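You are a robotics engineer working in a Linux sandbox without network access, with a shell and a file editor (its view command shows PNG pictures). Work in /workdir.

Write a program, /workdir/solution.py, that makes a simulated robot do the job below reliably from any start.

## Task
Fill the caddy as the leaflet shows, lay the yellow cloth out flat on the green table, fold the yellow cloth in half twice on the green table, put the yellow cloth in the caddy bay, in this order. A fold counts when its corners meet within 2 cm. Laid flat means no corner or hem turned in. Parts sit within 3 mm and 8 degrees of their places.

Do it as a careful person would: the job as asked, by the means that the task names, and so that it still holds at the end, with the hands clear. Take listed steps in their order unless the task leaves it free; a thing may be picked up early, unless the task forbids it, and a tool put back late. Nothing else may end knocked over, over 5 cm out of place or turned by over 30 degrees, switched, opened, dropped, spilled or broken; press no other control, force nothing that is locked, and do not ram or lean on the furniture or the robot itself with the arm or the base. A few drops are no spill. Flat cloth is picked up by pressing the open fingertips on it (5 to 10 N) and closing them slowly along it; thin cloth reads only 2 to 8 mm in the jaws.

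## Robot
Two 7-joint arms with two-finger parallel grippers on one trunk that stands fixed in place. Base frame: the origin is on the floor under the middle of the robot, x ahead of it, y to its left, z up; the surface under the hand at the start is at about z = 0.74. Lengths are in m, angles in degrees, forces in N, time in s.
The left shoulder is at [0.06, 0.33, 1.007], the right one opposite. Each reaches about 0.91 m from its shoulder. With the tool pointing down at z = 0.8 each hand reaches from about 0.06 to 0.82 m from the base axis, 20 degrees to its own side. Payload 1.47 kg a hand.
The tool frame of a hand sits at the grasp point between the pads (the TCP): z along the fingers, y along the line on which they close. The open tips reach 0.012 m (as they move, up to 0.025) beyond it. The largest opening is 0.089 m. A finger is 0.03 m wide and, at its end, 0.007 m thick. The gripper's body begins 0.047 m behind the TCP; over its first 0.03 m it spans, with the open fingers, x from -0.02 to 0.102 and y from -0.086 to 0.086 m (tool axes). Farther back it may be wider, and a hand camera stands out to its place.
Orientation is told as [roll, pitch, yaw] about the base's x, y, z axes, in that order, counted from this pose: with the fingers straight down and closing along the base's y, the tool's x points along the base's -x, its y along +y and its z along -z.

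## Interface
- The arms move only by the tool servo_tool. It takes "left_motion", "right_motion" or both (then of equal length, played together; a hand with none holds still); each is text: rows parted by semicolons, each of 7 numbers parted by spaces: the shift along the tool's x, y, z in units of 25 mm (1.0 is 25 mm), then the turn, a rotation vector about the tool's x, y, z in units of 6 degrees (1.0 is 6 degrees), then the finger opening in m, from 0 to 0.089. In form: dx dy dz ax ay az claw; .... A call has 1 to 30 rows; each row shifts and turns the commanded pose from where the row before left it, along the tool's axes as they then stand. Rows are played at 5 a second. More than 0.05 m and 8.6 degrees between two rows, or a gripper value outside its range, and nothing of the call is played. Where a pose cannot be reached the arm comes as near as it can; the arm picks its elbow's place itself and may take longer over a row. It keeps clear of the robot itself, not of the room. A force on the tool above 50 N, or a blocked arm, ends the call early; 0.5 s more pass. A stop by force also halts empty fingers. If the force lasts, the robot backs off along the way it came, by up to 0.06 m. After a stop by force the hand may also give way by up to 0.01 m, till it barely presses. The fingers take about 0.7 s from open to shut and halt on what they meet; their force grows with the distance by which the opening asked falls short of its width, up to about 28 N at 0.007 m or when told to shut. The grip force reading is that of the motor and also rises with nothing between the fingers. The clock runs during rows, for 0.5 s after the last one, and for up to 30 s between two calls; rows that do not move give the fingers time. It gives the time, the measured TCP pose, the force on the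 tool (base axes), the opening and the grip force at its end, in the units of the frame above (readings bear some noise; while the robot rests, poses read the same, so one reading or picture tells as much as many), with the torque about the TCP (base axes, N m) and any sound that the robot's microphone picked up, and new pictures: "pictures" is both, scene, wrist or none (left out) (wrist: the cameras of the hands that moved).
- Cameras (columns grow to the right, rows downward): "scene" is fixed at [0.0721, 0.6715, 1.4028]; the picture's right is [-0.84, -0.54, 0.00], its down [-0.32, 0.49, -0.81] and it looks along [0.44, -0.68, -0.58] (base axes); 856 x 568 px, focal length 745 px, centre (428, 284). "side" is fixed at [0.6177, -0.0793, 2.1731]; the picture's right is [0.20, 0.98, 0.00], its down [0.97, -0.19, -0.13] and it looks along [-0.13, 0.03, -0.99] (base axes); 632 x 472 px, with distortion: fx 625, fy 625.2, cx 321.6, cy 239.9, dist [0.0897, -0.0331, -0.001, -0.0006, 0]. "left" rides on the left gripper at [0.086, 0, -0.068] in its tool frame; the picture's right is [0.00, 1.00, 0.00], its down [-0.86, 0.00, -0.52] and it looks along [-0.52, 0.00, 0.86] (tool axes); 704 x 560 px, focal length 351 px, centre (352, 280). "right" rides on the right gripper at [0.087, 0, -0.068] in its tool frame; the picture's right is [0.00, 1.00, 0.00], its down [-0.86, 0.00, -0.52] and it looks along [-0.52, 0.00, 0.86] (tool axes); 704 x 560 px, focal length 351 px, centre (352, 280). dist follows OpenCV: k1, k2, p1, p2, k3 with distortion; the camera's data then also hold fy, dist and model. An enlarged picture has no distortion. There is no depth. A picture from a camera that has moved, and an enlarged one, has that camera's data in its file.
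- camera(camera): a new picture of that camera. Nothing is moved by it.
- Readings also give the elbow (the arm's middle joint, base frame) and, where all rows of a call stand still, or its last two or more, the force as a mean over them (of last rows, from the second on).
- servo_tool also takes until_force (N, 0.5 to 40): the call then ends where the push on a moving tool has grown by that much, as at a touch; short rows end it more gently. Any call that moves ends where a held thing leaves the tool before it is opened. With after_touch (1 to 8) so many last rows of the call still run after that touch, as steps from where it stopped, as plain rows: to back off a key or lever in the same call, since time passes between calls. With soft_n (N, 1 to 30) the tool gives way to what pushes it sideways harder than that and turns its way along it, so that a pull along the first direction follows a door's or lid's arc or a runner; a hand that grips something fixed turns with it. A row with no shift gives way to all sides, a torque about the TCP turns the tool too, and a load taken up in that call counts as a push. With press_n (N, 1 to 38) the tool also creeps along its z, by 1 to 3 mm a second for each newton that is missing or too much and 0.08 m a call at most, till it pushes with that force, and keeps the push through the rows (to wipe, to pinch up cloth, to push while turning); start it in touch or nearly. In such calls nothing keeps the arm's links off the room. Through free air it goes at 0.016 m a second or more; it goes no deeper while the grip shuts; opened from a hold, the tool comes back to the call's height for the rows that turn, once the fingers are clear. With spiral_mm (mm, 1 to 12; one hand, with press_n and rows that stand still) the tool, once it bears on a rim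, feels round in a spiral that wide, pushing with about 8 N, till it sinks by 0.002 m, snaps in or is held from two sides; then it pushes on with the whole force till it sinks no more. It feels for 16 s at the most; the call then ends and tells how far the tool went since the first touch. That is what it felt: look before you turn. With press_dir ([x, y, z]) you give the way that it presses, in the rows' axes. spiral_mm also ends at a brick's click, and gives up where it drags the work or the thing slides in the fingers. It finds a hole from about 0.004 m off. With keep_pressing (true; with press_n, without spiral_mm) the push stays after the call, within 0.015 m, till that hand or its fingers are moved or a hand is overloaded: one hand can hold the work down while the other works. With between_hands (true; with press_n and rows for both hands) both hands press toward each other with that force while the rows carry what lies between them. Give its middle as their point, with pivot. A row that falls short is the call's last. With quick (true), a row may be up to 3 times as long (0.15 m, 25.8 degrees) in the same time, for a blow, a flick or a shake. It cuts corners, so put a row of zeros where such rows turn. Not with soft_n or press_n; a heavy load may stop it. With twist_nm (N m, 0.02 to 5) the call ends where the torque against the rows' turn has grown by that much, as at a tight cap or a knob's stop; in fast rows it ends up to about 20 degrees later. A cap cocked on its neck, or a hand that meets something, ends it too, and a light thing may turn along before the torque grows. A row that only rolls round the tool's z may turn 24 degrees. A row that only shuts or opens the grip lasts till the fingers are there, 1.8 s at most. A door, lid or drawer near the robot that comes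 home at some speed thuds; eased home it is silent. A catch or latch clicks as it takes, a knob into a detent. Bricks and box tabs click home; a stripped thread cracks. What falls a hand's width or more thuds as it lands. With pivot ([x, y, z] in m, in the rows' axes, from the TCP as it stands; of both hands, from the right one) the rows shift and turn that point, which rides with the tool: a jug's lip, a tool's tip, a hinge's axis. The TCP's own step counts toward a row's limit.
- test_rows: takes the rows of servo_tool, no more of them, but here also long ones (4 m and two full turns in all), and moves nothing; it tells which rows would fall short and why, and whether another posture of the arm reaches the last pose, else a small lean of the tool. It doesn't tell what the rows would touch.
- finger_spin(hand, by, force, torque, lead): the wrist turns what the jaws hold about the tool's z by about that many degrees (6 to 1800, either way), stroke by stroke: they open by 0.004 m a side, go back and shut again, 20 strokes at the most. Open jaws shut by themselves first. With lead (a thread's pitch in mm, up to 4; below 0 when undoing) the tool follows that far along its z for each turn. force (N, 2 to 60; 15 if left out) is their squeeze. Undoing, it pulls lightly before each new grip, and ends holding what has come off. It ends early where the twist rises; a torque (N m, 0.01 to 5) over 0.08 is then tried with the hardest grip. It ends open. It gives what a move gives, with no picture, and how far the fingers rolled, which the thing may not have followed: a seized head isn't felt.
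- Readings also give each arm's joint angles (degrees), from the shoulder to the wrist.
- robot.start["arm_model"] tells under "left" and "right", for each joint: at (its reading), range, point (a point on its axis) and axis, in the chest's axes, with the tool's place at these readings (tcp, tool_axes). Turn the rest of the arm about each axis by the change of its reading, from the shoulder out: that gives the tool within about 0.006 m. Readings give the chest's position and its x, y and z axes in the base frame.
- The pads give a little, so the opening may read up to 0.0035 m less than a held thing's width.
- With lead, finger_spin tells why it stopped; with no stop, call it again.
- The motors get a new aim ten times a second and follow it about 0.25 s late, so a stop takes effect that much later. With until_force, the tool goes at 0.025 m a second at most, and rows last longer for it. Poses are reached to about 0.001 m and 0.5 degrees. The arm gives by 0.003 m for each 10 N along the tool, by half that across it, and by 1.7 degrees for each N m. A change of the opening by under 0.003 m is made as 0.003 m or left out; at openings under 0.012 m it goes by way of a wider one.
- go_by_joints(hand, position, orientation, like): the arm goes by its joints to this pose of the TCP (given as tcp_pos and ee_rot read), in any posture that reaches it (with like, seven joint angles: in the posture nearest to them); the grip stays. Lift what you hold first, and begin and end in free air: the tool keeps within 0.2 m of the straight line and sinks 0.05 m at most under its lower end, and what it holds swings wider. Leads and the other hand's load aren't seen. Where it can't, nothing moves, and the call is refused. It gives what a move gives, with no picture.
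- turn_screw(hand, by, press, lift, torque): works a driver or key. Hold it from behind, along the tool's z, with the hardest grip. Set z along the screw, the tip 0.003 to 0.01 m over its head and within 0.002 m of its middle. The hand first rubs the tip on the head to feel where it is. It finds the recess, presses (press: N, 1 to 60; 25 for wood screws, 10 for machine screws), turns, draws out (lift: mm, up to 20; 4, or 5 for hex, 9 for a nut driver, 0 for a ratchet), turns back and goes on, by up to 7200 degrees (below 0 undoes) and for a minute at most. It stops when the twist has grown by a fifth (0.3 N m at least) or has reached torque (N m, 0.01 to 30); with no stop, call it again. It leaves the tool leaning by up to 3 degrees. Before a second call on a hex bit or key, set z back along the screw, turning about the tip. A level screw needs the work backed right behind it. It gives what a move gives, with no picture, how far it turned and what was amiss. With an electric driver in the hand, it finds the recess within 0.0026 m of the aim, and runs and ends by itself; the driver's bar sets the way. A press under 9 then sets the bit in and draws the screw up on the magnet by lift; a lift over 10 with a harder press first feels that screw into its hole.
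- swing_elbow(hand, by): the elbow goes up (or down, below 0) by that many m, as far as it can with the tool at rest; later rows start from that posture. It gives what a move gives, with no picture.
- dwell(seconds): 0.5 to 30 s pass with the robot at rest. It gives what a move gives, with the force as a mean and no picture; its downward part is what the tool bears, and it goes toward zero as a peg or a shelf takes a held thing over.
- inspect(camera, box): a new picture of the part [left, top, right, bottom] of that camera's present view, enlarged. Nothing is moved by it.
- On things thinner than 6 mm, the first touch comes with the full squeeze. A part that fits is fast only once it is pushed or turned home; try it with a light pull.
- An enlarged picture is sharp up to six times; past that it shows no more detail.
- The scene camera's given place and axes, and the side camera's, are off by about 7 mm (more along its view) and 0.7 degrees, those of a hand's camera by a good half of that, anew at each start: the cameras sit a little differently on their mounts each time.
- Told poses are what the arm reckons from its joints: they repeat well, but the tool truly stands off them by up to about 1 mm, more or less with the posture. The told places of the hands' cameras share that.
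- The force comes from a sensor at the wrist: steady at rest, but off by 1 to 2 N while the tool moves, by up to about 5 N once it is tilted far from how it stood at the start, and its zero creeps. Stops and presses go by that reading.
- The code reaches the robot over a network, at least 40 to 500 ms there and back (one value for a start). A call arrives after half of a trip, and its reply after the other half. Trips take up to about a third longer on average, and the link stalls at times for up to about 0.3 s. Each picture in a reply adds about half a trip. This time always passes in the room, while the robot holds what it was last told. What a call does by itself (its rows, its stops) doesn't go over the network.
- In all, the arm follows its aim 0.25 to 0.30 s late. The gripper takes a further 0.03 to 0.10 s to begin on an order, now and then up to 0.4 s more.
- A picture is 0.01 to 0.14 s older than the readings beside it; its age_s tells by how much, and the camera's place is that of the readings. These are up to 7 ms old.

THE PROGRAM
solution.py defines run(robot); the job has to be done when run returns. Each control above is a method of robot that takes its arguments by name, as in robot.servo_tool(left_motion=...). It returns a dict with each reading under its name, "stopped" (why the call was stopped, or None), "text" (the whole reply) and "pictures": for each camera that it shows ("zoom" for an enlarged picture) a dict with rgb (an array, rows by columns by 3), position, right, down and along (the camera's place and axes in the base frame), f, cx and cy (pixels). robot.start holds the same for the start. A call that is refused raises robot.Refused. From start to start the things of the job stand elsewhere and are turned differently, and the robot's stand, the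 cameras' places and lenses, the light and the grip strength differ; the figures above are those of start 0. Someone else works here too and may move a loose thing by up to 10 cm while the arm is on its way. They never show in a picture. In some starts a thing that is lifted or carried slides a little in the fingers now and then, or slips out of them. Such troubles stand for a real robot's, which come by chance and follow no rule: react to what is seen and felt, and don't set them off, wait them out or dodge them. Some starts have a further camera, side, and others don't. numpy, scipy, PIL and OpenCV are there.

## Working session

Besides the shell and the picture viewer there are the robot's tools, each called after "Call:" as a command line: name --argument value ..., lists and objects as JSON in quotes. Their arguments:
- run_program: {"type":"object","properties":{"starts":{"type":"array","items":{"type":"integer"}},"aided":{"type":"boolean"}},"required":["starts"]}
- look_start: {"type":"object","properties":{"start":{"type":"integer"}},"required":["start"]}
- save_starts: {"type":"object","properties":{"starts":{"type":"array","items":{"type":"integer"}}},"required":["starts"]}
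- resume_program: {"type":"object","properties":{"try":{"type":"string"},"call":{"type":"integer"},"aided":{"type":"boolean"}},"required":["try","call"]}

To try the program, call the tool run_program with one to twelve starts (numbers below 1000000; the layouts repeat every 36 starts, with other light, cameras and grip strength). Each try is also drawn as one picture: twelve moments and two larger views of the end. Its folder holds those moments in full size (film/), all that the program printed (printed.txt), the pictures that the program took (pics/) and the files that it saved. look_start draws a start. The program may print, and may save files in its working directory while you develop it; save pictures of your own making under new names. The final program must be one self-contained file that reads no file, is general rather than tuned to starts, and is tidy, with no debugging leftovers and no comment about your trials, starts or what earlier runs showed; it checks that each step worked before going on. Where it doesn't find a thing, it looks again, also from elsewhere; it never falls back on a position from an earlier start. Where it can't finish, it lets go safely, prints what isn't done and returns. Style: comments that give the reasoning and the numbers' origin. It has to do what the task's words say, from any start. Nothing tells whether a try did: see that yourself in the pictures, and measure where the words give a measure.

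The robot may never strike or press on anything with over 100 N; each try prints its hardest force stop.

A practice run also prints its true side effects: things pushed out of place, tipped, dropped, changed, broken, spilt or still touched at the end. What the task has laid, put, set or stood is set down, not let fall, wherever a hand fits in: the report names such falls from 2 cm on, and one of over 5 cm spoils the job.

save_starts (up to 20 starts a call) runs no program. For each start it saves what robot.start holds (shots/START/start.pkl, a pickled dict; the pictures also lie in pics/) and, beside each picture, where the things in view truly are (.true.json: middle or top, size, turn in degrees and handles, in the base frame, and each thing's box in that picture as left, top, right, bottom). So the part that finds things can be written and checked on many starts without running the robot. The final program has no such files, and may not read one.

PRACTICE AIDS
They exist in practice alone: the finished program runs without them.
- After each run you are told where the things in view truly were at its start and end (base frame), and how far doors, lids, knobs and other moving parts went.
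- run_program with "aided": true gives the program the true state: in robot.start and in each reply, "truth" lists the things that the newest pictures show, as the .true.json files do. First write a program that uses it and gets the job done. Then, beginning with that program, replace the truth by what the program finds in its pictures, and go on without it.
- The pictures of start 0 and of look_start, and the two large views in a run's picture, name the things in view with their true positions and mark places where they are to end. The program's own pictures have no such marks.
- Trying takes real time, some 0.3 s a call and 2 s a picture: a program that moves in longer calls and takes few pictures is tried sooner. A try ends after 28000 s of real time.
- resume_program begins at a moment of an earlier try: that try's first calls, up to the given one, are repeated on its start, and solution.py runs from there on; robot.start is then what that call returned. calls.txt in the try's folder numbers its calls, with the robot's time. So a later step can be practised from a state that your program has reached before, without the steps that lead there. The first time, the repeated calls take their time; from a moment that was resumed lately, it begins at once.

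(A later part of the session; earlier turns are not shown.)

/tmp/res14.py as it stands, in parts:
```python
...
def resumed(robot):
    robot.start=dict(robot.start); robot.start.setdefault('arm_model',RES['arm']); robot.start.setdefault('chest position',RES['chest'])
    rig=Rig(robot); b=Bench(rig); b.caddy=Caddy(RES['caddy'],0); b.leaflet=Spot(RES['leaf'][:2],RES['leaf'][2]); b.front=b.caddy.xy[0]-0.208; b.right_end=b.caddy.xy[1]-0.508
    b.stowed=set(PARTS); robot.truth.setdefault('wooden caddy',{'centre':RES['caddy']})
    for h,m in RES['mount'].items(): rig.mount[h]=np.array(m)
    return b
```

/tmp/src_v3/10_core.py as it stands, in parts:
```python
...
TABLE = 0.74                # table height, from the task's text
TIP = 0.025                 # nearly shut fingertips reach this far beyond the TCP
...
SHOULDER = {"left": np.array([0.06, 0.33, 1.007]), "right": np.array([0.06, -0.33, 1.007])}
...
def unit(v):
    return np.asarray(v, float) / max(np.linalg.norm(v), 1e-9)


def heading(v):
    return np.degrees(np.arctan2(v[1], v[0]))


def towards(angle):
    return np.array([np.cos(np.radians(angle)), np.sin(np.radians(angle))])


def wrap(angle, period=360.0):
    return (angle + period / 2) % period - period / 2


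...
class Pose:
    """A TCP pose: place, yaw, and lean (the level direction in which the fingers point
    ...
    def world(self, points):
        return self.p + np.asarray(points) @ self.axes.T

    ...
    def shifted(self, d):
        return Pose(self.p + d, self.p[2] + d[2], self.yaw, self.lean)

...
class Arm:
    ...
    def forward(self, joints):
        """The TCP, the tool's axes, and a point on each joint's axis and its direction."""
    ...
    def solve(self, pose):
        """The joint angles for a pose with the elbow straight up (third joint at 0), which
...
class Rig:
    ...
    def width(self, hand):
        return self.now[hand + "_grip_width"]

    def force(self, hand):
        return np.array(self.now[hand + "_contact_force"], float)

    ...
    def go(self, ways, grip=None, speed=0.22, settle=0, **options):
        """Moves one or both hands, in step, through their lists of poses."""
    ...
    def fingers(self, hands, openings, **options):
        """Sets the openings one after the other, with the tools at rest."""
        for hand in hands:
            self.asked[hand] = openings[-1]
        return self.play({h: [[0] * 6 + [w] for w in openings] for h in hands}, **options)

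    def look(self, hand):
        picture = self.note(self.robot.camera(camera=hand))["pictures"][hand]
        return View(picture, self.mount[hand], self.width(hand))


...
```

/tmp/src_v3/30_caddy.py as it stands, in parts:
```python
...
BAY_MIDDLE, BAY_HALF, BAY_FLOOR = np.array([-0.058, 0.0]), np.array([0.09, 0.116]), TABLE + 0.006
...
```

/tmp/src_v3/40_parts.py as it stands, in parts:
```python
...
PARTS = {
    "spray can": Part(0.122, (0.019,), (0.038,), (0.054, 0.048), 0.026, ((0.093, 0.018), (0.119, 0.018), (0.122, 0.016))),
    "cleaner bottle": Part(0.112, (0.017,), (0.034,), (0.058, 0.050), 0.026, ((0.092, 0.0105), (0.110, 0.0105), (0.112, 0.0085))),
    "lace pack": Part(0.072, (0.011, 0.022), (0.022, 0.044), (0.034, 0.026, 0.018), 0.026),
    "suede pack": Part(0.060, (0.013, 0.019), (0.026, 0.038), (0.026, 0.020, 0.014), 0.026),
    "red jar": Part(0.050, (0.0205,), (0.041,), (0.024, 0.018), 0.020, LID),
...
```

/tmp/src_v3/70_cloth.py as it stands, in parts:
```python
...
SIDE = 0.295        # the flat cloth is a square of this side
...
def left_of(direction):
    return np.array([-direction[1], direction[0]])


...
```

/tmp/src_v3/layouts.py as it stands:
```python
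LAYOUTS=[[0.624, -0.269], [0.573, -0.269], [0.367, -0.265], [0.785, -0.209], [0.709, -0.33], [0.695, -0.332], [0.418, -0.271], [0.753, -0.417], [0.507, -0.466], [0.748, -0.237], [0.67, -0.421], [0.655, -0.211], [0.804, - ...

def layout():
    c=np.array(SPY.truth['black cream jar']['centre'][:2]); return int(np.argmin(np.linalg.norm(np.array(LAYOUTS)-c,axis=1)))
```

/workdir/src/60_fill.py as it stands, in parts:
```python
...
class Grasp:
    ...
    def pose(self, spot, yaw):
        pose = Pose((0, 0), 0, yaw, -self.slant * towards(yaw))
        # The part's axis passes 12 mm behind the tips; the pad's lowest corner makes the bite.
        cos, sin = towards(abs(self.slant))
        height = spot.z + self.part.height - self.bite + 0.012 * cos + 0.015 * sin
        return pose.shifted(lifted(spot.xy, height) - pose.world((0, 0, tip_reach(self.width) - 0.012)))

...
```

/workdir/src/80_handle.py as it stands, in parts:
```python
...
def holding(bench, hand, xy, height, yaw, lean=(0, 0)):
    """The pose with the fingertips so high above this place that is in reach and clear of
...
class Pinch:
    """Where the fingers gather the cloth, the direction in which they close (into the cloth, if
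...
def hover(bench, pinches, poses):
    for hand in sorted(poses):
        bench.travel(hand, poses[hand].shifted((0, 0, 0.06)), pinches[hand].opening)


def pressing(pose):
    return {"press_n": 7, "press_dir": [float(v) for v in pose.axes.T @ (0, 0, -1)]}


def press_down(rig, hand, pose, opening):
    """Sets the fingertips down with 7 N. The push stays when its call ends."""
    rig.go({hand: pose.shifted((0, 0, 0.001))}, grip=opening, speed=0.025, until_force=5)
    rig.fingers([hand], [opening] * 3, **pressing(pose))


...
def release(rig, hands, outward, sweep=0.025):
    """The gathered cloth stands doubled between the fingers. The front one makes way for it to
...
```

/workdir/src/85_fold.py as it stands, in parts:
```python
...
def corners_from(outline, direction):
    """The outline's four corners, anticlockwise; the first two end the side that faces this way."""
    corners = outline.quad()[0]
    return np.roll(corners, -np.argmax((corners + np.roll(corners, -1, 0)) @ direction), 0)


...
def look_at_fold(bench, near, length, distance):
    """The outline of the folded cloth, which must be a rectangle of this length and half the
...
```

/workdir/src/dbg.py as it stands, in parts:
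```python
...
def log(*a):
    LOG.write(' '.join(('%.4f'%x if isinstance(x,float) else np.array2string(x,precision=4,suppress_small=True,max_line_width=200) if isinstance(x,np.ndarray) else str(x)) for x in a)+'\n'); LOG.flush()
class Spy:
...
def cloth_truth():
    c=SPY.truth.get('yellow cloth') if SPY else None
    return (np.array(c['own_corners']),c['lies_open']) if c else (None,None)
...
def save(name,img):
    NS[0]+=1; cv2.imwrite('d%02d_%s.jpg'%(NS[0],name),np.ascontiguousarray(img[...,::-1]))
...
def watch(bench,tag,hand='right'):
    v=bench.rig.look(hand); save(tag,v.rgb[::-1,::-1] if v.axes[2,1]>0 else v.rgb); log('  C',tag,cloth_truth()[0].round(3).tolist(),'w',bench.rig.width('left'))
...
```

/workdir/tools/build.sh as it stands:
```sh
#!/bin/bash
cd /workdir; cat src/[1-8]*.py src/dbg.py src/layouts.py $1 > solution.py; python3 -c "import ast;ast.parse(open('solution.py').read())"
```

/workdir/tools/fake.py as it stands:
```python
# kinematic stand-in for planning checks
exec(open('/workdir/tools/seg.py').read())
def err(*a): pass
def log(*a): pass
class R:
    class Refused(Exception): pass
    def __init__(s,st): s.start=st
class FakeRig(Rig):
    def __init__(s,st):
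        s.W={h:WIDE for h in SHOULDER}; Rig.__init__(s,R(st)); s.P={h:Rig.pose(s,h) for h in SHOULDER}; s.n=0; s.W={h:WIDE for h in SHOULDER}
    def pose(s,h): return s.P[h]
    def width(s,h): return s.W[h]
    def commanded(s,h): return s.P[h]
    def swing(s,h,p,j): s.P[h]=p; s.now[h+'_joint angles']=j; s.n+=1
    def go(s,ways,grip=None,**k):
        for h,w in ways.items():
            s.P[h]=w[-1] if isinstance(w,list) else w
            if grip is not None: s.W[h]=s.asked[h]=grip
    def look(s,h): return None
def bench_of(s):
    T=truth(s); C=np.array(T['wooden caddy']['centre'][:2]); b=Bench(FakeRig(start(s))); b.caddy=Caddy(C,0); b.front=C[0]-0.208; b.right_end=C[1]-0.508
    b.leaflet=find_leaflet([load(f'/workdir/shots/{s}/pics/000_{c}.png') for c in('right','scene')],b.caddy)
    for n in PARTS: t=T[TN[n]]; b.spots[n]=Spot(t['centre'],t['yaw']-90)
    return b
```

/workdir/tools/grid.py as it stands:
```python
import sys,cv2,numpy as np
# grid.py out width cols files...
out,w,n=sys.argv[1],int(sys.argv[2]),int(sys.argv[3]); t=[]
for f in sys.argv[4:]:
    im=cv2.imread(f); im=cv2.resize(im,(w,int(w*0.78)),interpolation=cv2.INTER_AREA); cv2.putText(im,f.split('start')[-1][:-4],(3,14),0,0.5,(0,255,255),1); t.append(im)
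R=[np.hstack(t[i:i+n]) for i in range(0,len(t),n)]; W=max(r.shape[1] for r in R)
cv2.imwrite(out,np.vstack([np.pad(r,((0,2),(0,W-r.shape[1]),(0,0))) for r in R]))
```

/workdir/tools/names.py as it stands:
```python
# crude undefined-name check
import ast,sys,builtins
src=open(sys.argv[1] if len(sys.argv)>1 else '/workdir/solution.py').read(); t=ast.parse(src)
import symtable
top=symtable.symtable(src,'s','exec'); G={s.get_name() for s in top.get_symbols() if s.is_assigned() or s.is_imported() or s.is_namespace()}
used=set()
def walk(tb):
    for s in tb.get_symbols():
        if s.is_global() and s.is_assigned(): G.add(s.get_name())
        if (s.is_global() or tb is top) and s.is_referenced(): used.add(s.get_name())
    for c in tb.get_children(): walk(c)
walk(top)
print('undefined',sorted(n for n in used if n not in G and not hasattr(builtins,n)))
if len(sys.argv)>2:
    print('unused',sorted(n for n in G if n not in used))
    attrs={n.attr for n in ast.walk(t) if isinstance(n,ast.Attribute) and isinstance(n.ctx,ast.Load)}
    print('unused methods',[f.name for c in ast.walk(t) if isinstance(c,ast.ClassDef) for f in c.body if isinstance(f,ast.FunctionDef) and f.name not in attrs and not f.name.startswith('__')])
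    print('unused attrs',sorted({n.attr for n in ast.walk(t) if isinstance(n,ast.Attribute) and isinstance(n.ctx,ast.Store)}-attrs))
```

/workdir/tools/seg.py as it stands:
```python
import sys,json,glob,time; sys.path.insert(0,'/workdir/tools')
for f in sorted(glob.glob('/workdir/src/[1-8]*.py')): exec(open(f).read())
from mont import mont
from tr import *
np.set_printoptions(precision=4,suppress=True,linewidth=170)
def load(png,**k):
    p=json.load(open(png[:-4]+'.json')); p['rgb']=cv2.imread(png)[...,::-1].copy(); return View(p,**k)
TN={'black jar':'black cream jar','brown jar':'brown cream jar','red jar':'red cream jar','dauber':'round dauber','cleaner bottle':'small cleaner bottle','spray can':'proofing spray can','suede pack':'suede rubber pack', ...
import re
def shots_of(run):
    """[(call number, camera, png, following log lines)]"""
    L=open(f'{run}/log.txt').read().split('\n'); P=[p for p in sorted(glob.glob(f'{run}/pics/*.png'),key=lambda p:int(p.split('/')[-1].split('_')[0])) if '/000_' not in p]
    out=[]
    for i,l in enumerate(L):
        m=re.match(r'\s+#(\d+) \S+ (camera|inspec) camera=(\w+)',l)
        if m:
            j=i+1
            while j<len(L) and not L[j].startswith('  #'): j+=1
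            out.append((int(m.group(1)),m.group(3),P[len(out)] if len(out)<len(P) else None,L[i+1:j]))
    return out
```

View /workdir/v/a.jpg

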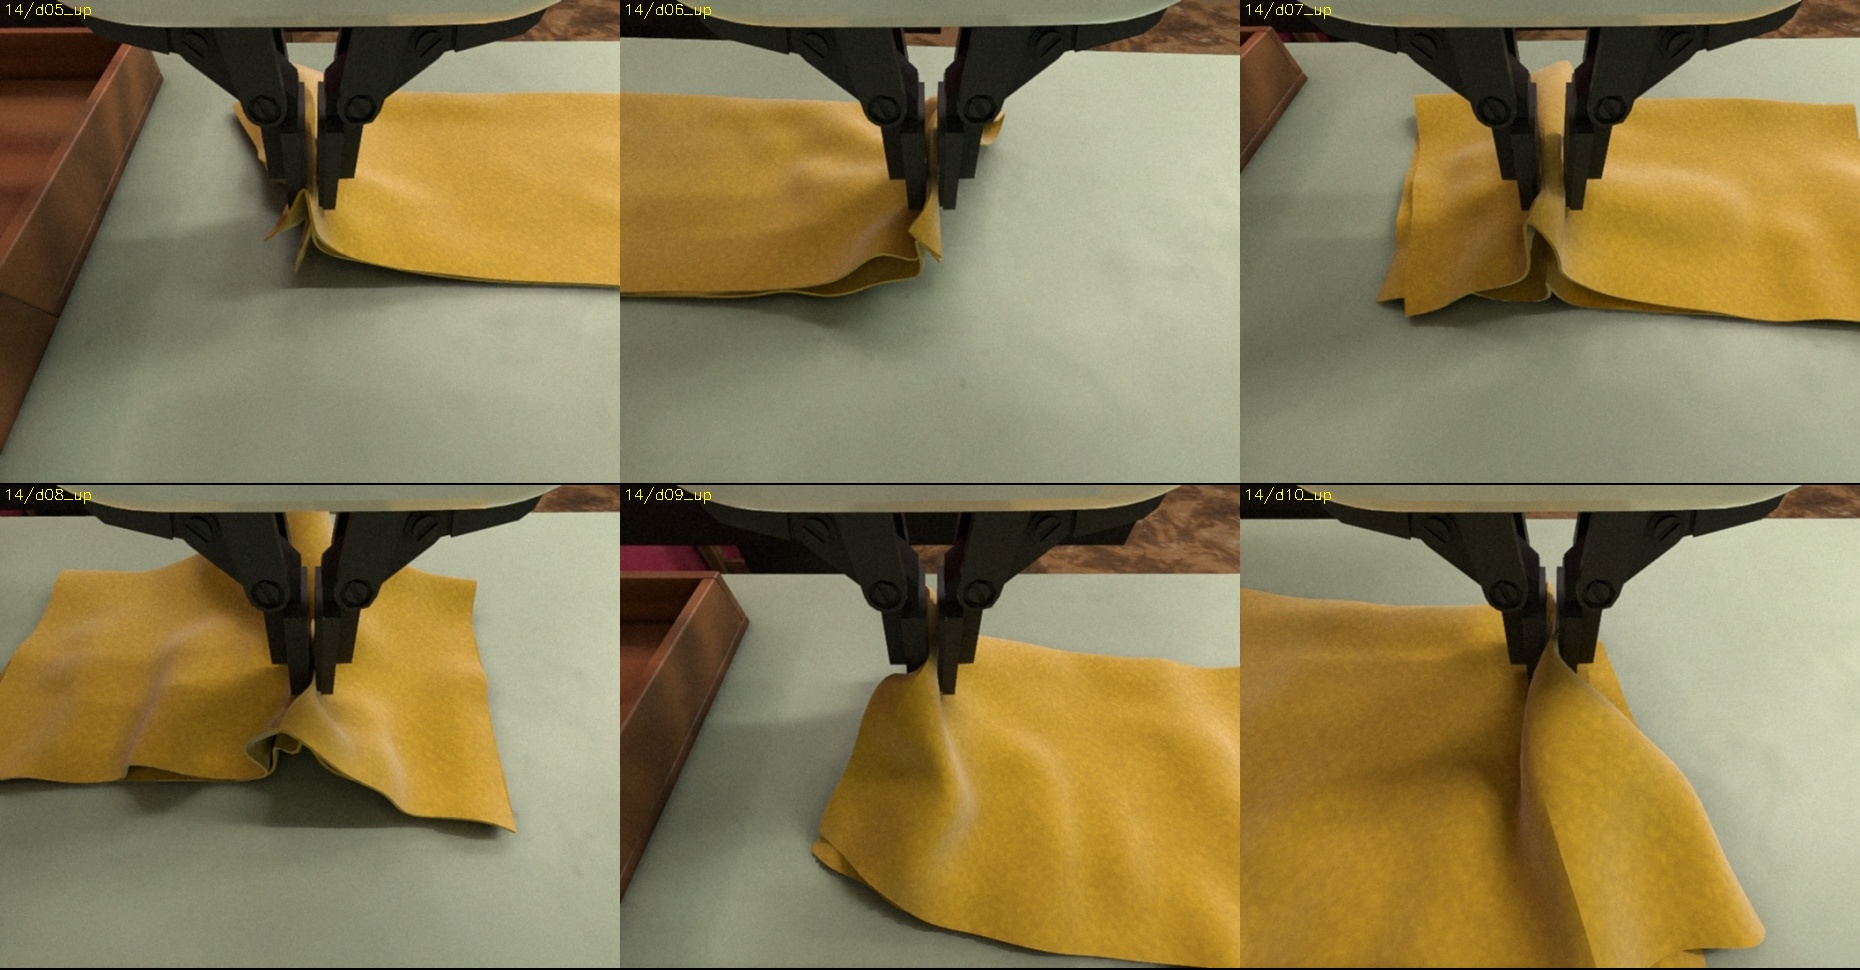

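```bash
cd /workdir && cat > /tmp/lib.py <<'E'
def C(bench,tag,hand='left',pic=True):
    v=bench.rig.look(hand); pic and save(tag,v.rgb[::-1,::-1]); c=cloth_truth()[0]; log('  C',tag,c.round(3).tolist()); return c
def G(c): iu=np.triu_indices(4,1); return '%.0f(%.0f)'%(1000*np.linalg.norm(c[:,None]-c,axis=2)[iu].max(),1000*np.linalg.norm(c[:,None,:2]-c[:,:2],axis=2)[iu].max())
def deep(bench,p,F,stepw=0.004,hand='left'):
    rig=bench.rig; W=p.opening; pose=p.pose(bench,hand,180); hover(bench,{hand:p},{hand:pose})
    rig.go({hand:pose.shifted((0,0,0.02))}); press_down(rig,hand,pose,W); P={**pressing(pose),'press_n':F}
    rig.fingers([hand],[W]*2+list(np.arange(W,0.0119,-stepw)),**P)
    w0=rig.width(hand); rig.fingers([hand],[0.0]); w1=rig.width(hand); f=rig.force(hand)[2]
    rig.go({hand:[rig.pose(hand).shifted((0,0,up)) for up in(0.004,0.004,0.03)]},speed=0.05); rig.aim[hand]=None
    print('F%d W%.0f w %.1f %.1f %.1f f%.0f'%(F,1000*W,1000*w0,1000*w1,1000*rig.width(hand),f),end=' '); C(bench,'up',hand)
    return pose
def fold2(bench,o,F,W,t=0.52):
    rig=bench.rig; a,b,c,d=corners_from(o,towards(-90)); r,l=a+t*(b-a),d+t*(c-d)
    p=Pinch((r+l)/2,l-r,W); pose=deep(bench,p,F); turn=wrap(90-heading(l-r))
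    end=np.array([p.xy[0],bench.caddy.xy[1]+0.43]); course=((0.21,0.15),(0.195,0.115),(0.12,0.055),(0.07,0.024),(0,0.01))
    rig.go({'left':holding(bench,'left',p.xy,0.15,pose.yaw)},speed=0.1,settle=2); watch(bench,'hang','right'); print('hang',G(cloth_truth()[0]),end=' ')
    rig.go({'left':[holding(bench,'left',end-(0,back),h,pose.yaw+turn) for back,h in course]},speed=0.1,settle=1); print('laid',G(C(bench,'laid')),end=' ')
    release(rig,['left'],towards(90),0.025)
    return look_at_fold(bench,end-(0,0.05),SIDE/2,0.3)
def tobay(bench,o,F,W,t=0.55,inset=0.014,SF=4):
    rig=bench.rig; caddy=bench.caddy; a,b,c,d=corners_from(o,towards(-90)); inward=left_of(unit(b-a))
    p=Pinch(a+t*(b-a)+(inset+W/2)*inward,inward,W); pose=deep(bench,p,F); print('up',G(cloth_truth()[0]),end=' ')
    yaw=pose.yaw+wrap(caddy.angle-pose.yaw,180); y=-0.074+inset+W/2; dx=(t-0.5)*0.148
    way=[holding(bench,'left',p.xy,0.06,pose.yaw)]+[holding(bench,'left',caddy.world(BAY_MIDDLE+(dx,yy)),h,yaw) for yy,h in((0.19,0.08),(0.09,0.08),(y+0.05,0.06),(y+0.012,0.03),(y,0.018))]
    rig.go({'left':way},speed=0.1,settle=1); print('laid',G(C(bench,'laid')),end=' ')
    rig.go({'left':way[-1].shifted((0,0,-0.012))},speed=0.025,until_force=3)
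    rig.fingers(['left'],list(np.arange(0.012,W+0.005,0.004)),**{**pressing(way[-1]),'press_n':SF}); print('spread',G(C(bench,'spread')),end=' ')
    rig.go({'left':rig.pose('left').shifted((0,0,0.06))})
    return look_at_fold(bench,caddy.world(BAY_MIDDLE),SIDE/2,0.34)
E
cat > /tmp/e.py <<'E'
def run(robot):
    global SPY
    SPY=robot=Spy(robot); bench=resumed(robot); rig=bench.rig
    o=look_at_fold(bench,np.array([bench.front+0.135,bench.caddy.xy[1]+0.335]),SIDE,0.4)
    o=fold2(bench,o,12,0.06); o=tobay(bench,o,16,0.06)
E
cat /tmp/res14.py /tmp/lib.py /tmp/e.py > /tmp/ee.py; tools/build.sh /tmp/ee.py; python3 tools/names.py
```

```text
undefined ['F2', 'LEAST', 'ROUNDS']
```

Call:
resume_program --try "035_start14" --call 143 --aided true

```text
start 14: the program ran to its end; ended at 288 s after 41 calls; force stops 0; side effects: none; picture: runs/037_start14/film.png
truly, at the start (base frame, m): black cream jar middle [0.661, -0.271, 0.765], turned -38.0 degrees; brown cream jar middle [0.631, -0.355, 0.765], turned -106.0 degrees; red cream jar middle [0.378, -0.352, 0.765], turned 23.0 degrees; round dauber middle [0.471, -0.246, 0.775], turned -168.0 degrees; small cleaner bottle middle [0.373, -0.243, 0.796], turned -170.0 degrees; proofing spray can middle [0.726, -0.138, 0.801], turned -99.0 degrees; suede rubber pack middle [0.566, -0.211, 0.77], turned 170.0 degrees; lace pack middle [0.468, -0.309, 0.776], turned -11.0 degrees; yellow cloth middle [0.538, 0.337, 0.759], its own corners [[0.616, 0.367, 0.744], [0.564, 0.304, 0.741], [0.577, 0.262, 0.744], [0.477, 0.453, 0.741]], 21% lying open; green table top [0.67, 0.13, 0.74], turned -90.0 degrees; caddy bay top [0.472, -0.01, 0.746], turned -90.0 degrees; wooden caddy middle [0.53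, -0.01, 0.758], turned -90.0 degrees
truly, at the end (base frame, m): black cream jar middle [0.661, -0.271, 0.765], turned -38.0 degrees; brown cream jar middle [0.631, -0.355, 0.765], turned -106.0 degrees; red cream jar middle [0.378, -0.352, 0.765], turned 23.0 degrees; round dauber middle [0.471, -0.246, 0.775], turned -168.0 degrees; small cleaner bottle middle [0.373, -0.243, 0.796], turned -170.0 degrees; proofing spray can middle [0.726, -0.138, 0.801], turned -99.0 degrees; suede rubber pack middle [0.566, -0.211, 0.77], turned 170.0 degrees; lace pack middle [0.468, -0.309, 0.776], turned -11.0 degrees; yellow cloth middle [0.462, 0.022, 0.753], its own corners [[0.532, -0.023, 0.747], [0.525, -0.028, 0.747], [0.526, -0.051, 0.747], [0.525, -0.032, 0.781]], 26% lying open; green table top [0.67, 0.13, 0.74], turned -90.0 degrees; caddy bay top [0.472, -0.01, 0.746], turned -90.0 degrees; wooden caddy middle [0.53, -0.01, 0.758], turned -90.0 degrees; leaflet middle [0.87, -0.028, 0.873], turned -90.0 degrees
F1 4/6 (4) F12 W60 w 11.6 6.9 6.4 f12 hang 52(47) laid 53(53) F2 50 (50) F16 W60 w 13.2 6.0 4.3 f16 up 63(32) laid 48(20) spread 41(23) BAY 39 (19)
```

```bash
cd /workdir; python3 tools/grid.py v/a.jpg 470 4 runs/037_start14/d0[2-9]* runs/037_start14/d1*; grep -E "  C |STATE" runs/037_start14/log.txt | cut -c1-250
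```

```text
STATE F1 0.0431 0.0021 True [0.2958 0.148  0.2931 0.1449] 3d [0.0036 0.0065] 2d [0.0036 0.0041] [[0.539, 0.481, 0.746], [0.54, 0.477, 0.741], [0.539, 0.181, 0.742], [0.542, 0.183, 0.742]]
  C up [[0.537, 0.448, 0.747], [0.538, 0.446, 0.741], [0.538, 0.195, 0.743], [0.543, 0.217, 0.742]]
  C hang [[0.542, 0.35, 0.774], [0.539, 0.346, 0.768], [0.536, 0.309, 0.742], [0.528, 0.305, 0.769]] w 0.0064
  C laid [[0.549, 0.318, 0.741], [0.54, 0.306, 0.741], [0.533, 0.267, 0.741], [0.54, 0.302, 0.743]]
STATE F2 0.0229 0.0158 True [0.1622 0.1201 0.1778 0.1506] 3d [0.0496] 2d [0.0496] [[0.548, 0.321, 0.741], [0.539, 0.308, 0.741], [0.532, 0.274, 0.741], [0.538, 0.32, 0.745]]
  C up [[0.529, 0.292, 0.745], [0.531, 0.311, 0.763], [0.53, 0.303, 0.757], [0.532, 0.324, 0.799]]
  C laid [[0.53, -0.05, 0.747], [0.521, -0.054, 0.757], [0.523, -0.06, 0.75], [0.523, -0.04, 0.793]]
  C spread [[0.532, -0.023, 0.747], [0.522, -0.029, 0.748], [0.526, -0.045, 0.747], [0.524, -0.024, 0.782]]
STATE BAY 0.0213 0.0236 True [0.1666 0.1047 0.1655 0.1558] 3d [0.039] 2d [0.019] [[0.532, -0.023, 0.747], [0.525, -0.028, 0.747], [0.526, -0.051, 0.747], [0.525, -0.032, 0.781]][ WARN:0@0.044] global loadsave.cpp:275 findDecoder imread_('runs/037_start14/d1*'): can't open/read file: check file path/integrity
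Traceback (most recent call last):
  File "/workdir/tools/grid.py", line 5, in <module>
    im=cv2.imread(f); im=cv2.resize(im,(w,int(w*0.78)),interpolation=cv2.INTER_AREA); cv2.putText(im,f.split('start')[-1][:-4],(3,14),0,0.5,(0,255,255),1); t.append(im)
                         ~~~~~~~~~~^^^^^^^^^^^^^^^^^^^^^^^^^^^^^^^^^^^^^^^^^^^^^^^^^
cv2.error: OpenCV(4.12.0) /io/opencv/modules/imgproc/src/resize.cpp:4208: error: (-215:Assertion failed) !ssize.empty() in function 'resize'
```

View /workdir/v/a.jpg

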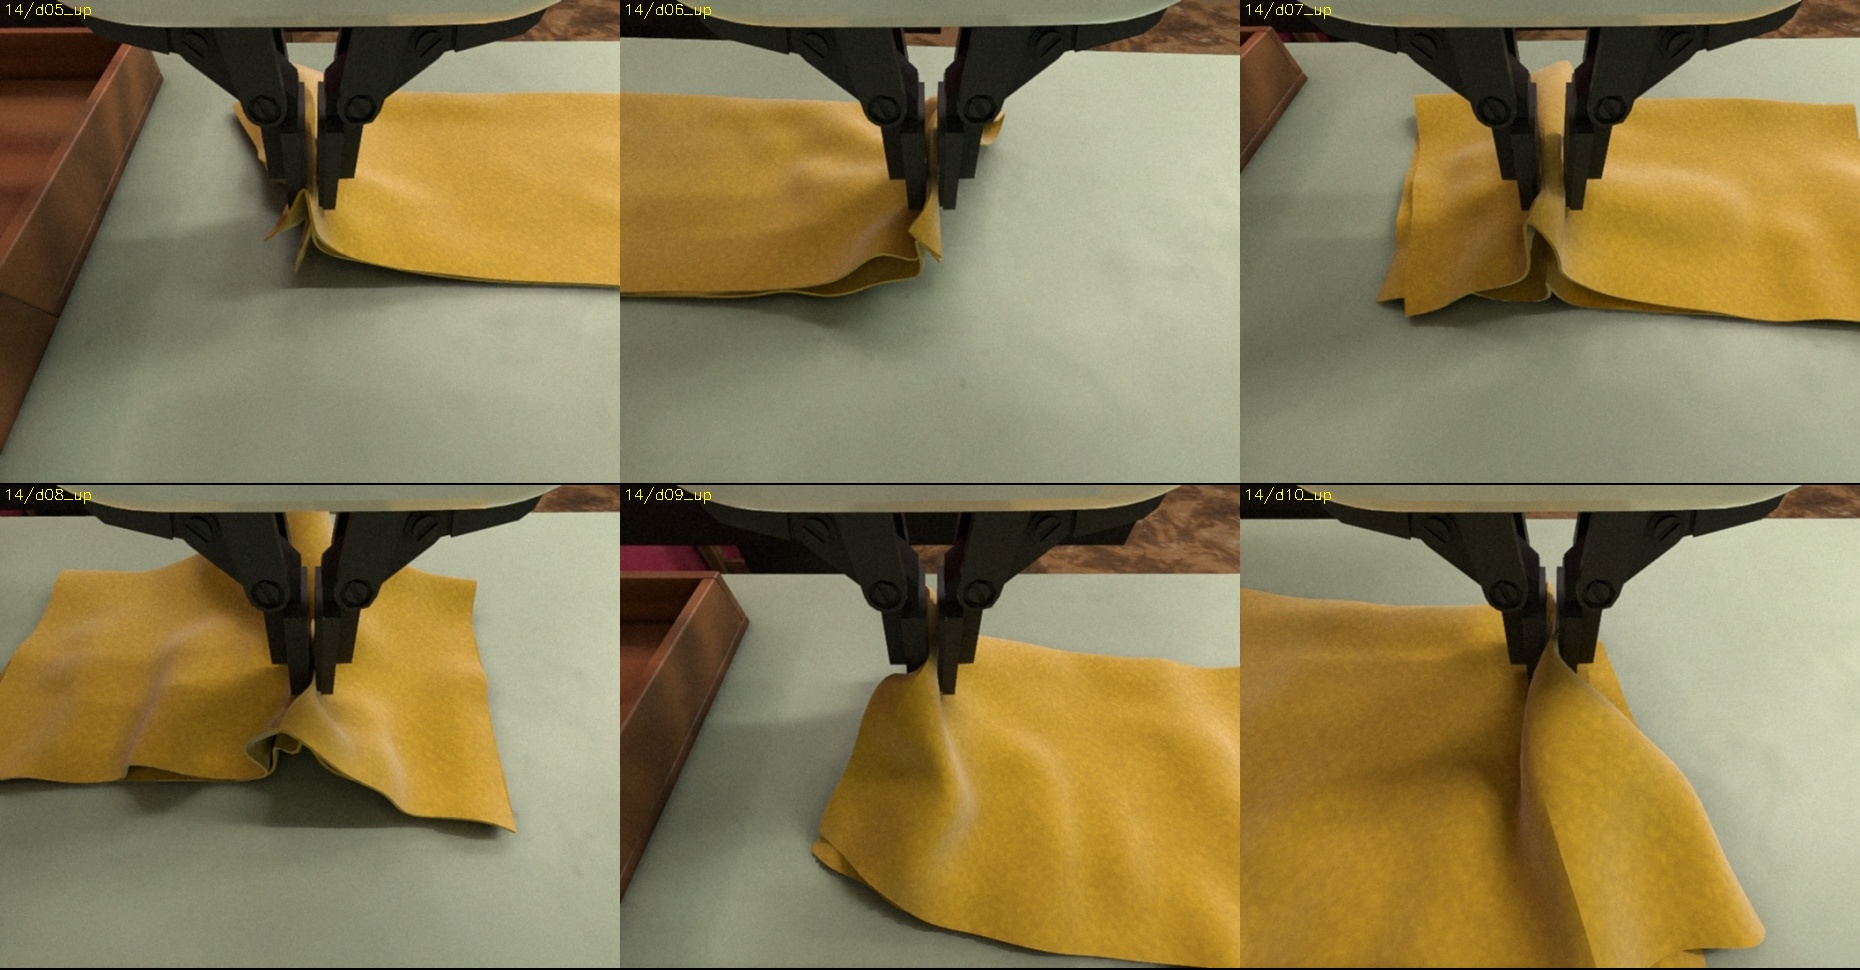

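```bash
cd /workdir && python3 tools/grid.py v/a.jpg 470 4 runs/037_start14/d0[2-9]*
```

```text
(no output)
```

View /workdir/v/a.jpg

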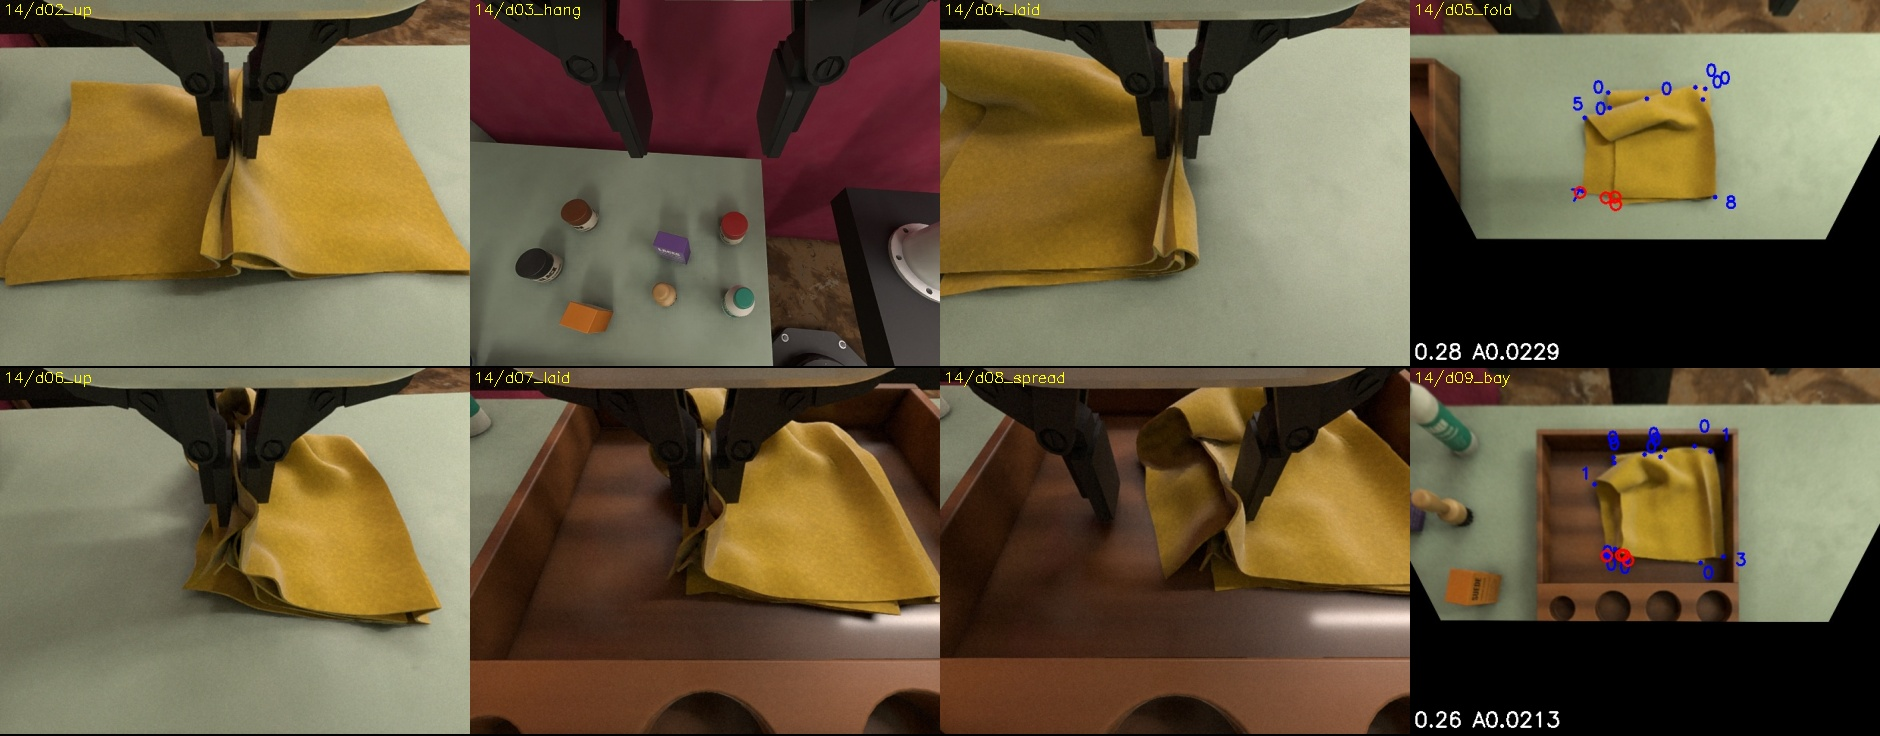

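```bash
cd /workdir && ls runs/035_start1/film | head -20; python3 tools/grid.py v/a.jpg 800 2 shots/1/pics/000_scene.png $(ls runs/035_start1/film/* | tail -3); grep -n -m3 -B12 "TROUBLE the move" runs/035_start25/log.txt | cut -c1-260 | head -30
```

```text
00_0s.png
01_32s.png
02_58s.png
03_96s.png
04_136s.png
05_173s.png
06_242s.png
07_303s.png
08_424s.png
09_581s.png
10_647s.png
11_721s.png
278-  #227 371.1 servo_  r n14 p[0.5204, -0.1953, 0.7817] r[-0.1, -0.1, 179.8] F[0.2, 0.1, 0.2] w0.0110 g21 j7=13 e[ 0.2  -0.28  1.27]
279-  #228 372.3 servo_  r n3 p[0.5204, -0.1953, 0.7817] r[-0.1, -0.1, 179.8] F[0.2, 0.0, 0.1] w0.0141 g0 j7=13 e[ 0.2  -0.28  1.27]
280-  #229 373.6 servo_  r n3 p[0.52, -0.2105, 0.7798] r[-0.1, -0.1, 179.8] F[0.1, 0.3, 0.1] w0.0399 g0 j7=11 e[ 0.2  -0.28  1.27]
281-  #230 374.9 servo_  r n3 p[0.52, -0.2257, 0.78] r[-0.1, -0.1, 179.8] F[0.1, 0.5, 0.2] w0.0399 g0 j7=9 e[ 0.2  -0.29  1.27]
282-  #231 376.3 servo_  r n4 p[0.5207, -0.2252, 0.8303] r[-0.1, -0.1, 179.8] F[0.0, 0.1, 0.2] w0.0551 g0 j7=11 e[ 0.17 -0.3   1.28]
283-  #232 379.1 go_by_ hand=right position=[0.42, -0.3, 1.06] orientation=[0.0, 0.0, -85.23635830927381] like=[4.758625581130221, -22.93537018137921, 0.0, 124.13528063966695, 0.005004239895339729, 78.7949754756227, -90.00722422940503] r n1 p[0.4205, -0.3004, 
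284-  #233 382.7 go_by_ hand=left position=[0.511313770983849, -0.13816410536675094, 0.9982349291106574] orientation=[3.635063751072579, 3.43542640707153, -179.89095248574512] like=[46.02958503343477, 32.5872114388822, 0.0, 68.23089002724332, 0.044532990603563
285-  #234 384.3 servo_  l n2 p[0.5115, -0.1383, 0.998] r[3.4, 3.4, 179.9] F[-0.5, 0.2, 0.1] w0.0889 g0 j7=46 e[0.2  0.18 1.23]
286-  #235 384.3 camera camera=left
287-STATE BAY 0.0233 0.0070 True [0.1478 0.1492 0.16   0.1557] 3d [0.0275] 2d [0.0266] [[0.593, -0.057, 0.754], [0.592, -0.064, 0.748], [0.6, -0.082, 0.762], [0.591, -0.057, 0.755]]
288-TROUBLE untidy3
289-  #236 385.7 go_by_ hand=right position=[0.43706285759621555, -0.2796428495226168, 1.0276853817033875] orientation=[0.058346970163915775, 0.10378335679733716, -85.30733437369639] like=[7.235441545626836, -19.051611968191477, 0.2666666666666667, 126.1598167
290:TROUBLE the move was refused
291-  #237 386.8 go_by_ hand=right position=[0.4457939212287362, -0.264816153740518, 1.0053775902708968] orientation=[-0.08160354579782424, 0.09534142269331924, -85.28158442619342] like=[7.968774875415947, -16.318278622651093, 1.4, 127.35981678493604, 0.534755
292:TROUBLE the move was refused
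293:TROUBLE the move was refused
```

View /workdir/v/a.jpg

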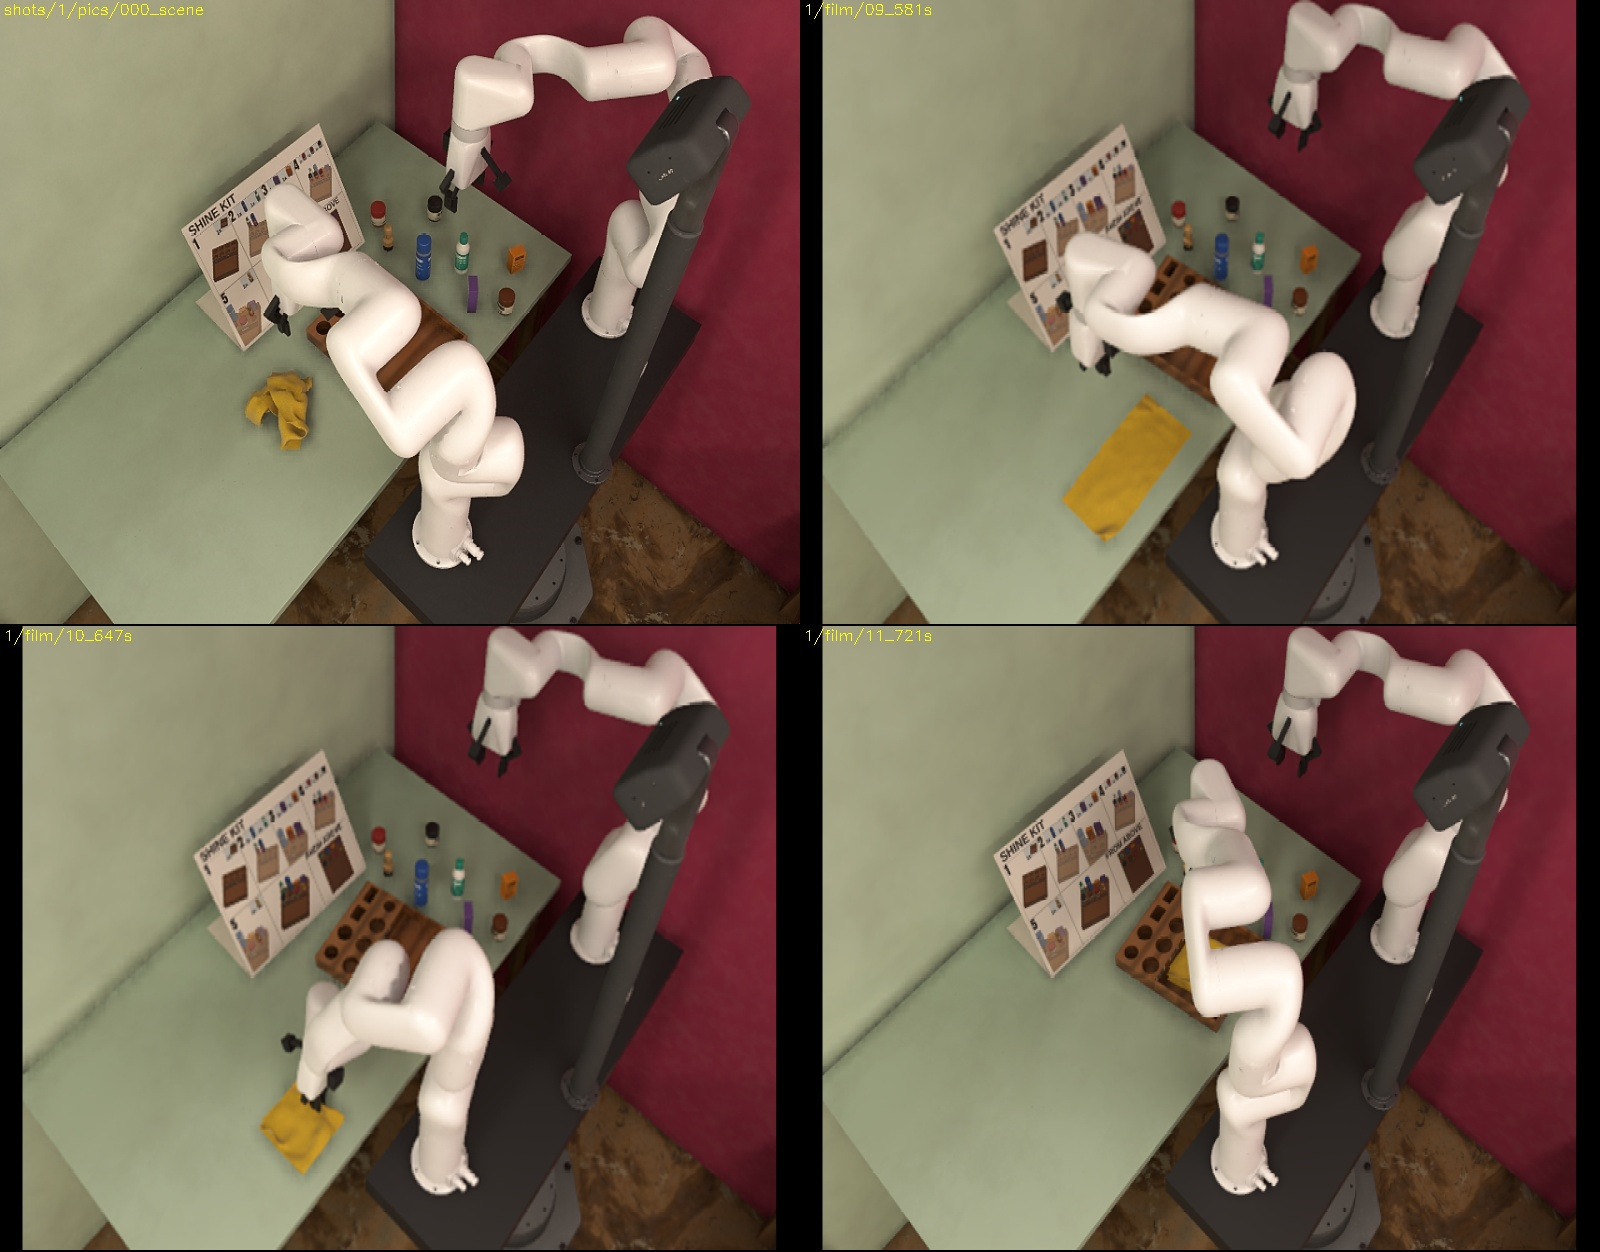

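```bash
cd /workdir && cat > /tmp/k.py <<'E'
exec(open('/workdir/tools/fake.py').read())
seen=set()
for s in range(36):
    b=bench_of(s); b.stowed=set(PARTS); b.spots={}; f=b.front; cy=b.caddy.xy[1]
    key=tuple(b.caddy.xy.round(2).tolist())
    if key in seen: continue
    seen.add(key); out=[]
    for y in np.arange(cy+0.23,cy+0.71,0.06):
        r='  --   '
        for yaw in(90,270):
            p=Pose((0,0),0,yaw,(35,0)); p=p.shifted(np.array([f+0.005,y,TABLE])-p.world((0,0,TIP)))
            j=b.rig.arms['left'].solve(p)
            if j is not None:
                pts=b.rig.arms['left'].forward(j)[2]; w=pts[4]; fl=p.world((0,0,-0.2))
                r='%2.0f/%2.0f/%3.0f'%(100*np.hypot(*(w-SHOULDER['left'])[:2]),100*np.hypot(*(fl-SHOULDER['left'])[:2]),j[4]); break
        out.append('%.2f:'%y+r)
    print(s,key,' '.join(out))
E
python3 /tmp/k.py; grep -h -o "like=\[[^]]*\]" runs/035_start1/log.txt | tr -d 'like=[]' | awk -F, '{print int($4)}' | sort -n | tail -3
```

```text
0 (0.48, -0.06) 0.17:  --    0.23:  --    0.29:  --    0.35:  --    0.41:  --    0.47:  --    0.53:  --    0.59:24/27/ 89
1 (0.43, 0.09) 0.32:  --    0.38:  --    0.44:  --    0.50:  --    0.56:  --    0.62:26/29/ 76 0.68:31/35/ 70 0.74:36/41/ 64
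2 (0.53, -0.01) 0.22:  --    0.28:  --    0.34:  --    0.40:  --    0.46:  --    0.52:  --    0.58:26/29/ 98 0.64:31/34/ 87
3 (0.53, 0.04) 0.27:  --    0.33:  --    0.39:  --    0.45:  --    0.51:  --    0.57:26/28/100 0.63:30/33/ 89 0.69:34/39/ 79
5 (0.58, -0.06) 0.17:  --    0.23:  --    0.29:  --    0.35:  --    0.41:  --    0.47:16/23/-43 0.53:  --    0.59:  --   
6 (0.53, -0.06) 0.17:  --    0.23:  --    0.29:  --    0.35:  --    0.41:  --    0.47:  --    0.53:  --    0.59:27/29/ 96
8 (0.53, -0.11) 0.12:  --    0.18:  --    0.24:  --    0.30:  --    0.36:  --    0.42:  --    0.48:  --    0.54:  --   
16 (0.43, -0.01) 0.22:  --    0.28:  --    0.34:  --    0.40:  --    0.46:  --    0.52:  --    0.58:  --    0.64:  --   
18 (0.58, -0.11) 0.12:  --    0.18:  --    0.24:  --    0.30:  --    0.36:  --    0.42:  --    0.48:  --    0.54:  --   
20 (0.53, -0.16) 0.07:27/29/-96 0.13:  --    0.19:  --    0.25:  --    0.31:  --    0.37:  --    0.43:  --    0.49:  --   
21 (0.48, -0.16) 0.07:24/27/-88 0.13:  --    0.19:  --    0.25:  --    0.31:  --    0.37:  --    0.43:  --    0.49:  --   
22 (0.63, -0.31) -0.08:42/47/-75 -0.02:38/42/-85 0.04:35/38/-96 0.10:  --    0.16:  --    0.22:18/26/ 30 0.28:16/24/ 14 0.34:15/24/ -3
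25 (0.58, -0.16) 0.07:  --    0.13:  --    0.19:16/23/ 43 0.25:  --    0.31:  --    0.37:  --    0.43:  --    0.49:  --   
28 (0.48, -0.01) 0.22:  --    0.28:  --    0.34:  --    0.40:  --    0.46:  --    0.52:  --    0.58:  --    0.64:  --   
29 (0.53, -0.21) 0.02:31/34/-87 0.08:26/29/-98 0.14:  --    0.20:  --    0.26:  --    0.32:  --    0.38:  --    0.44:  --   
31 (0.63, -0.06) 0.17:  --    0.23:18/26/ 27 0.29:15/24/ 11 0.35:15/24/ -5 0.41:17/25/-22 0.47:  --    0.53:  --    0.59:  --   
32 (0.63, -0.01) 0.22:18/26/ 30 0.28:16/24/ 13 0.34:15/24/ -3 0.40:16/25/-19 0.46:  --    0.52:  --    0.58:  --    0.64:36/39/ 92
34 (0.58, -0.01) 0.22:14/22/ 34 0.28:  --    0.34:  --    0.40:  --    0.46:15/23/-40 0.52:  --    0.58:  --    0.64:33/36/ 91
162
163
165
```

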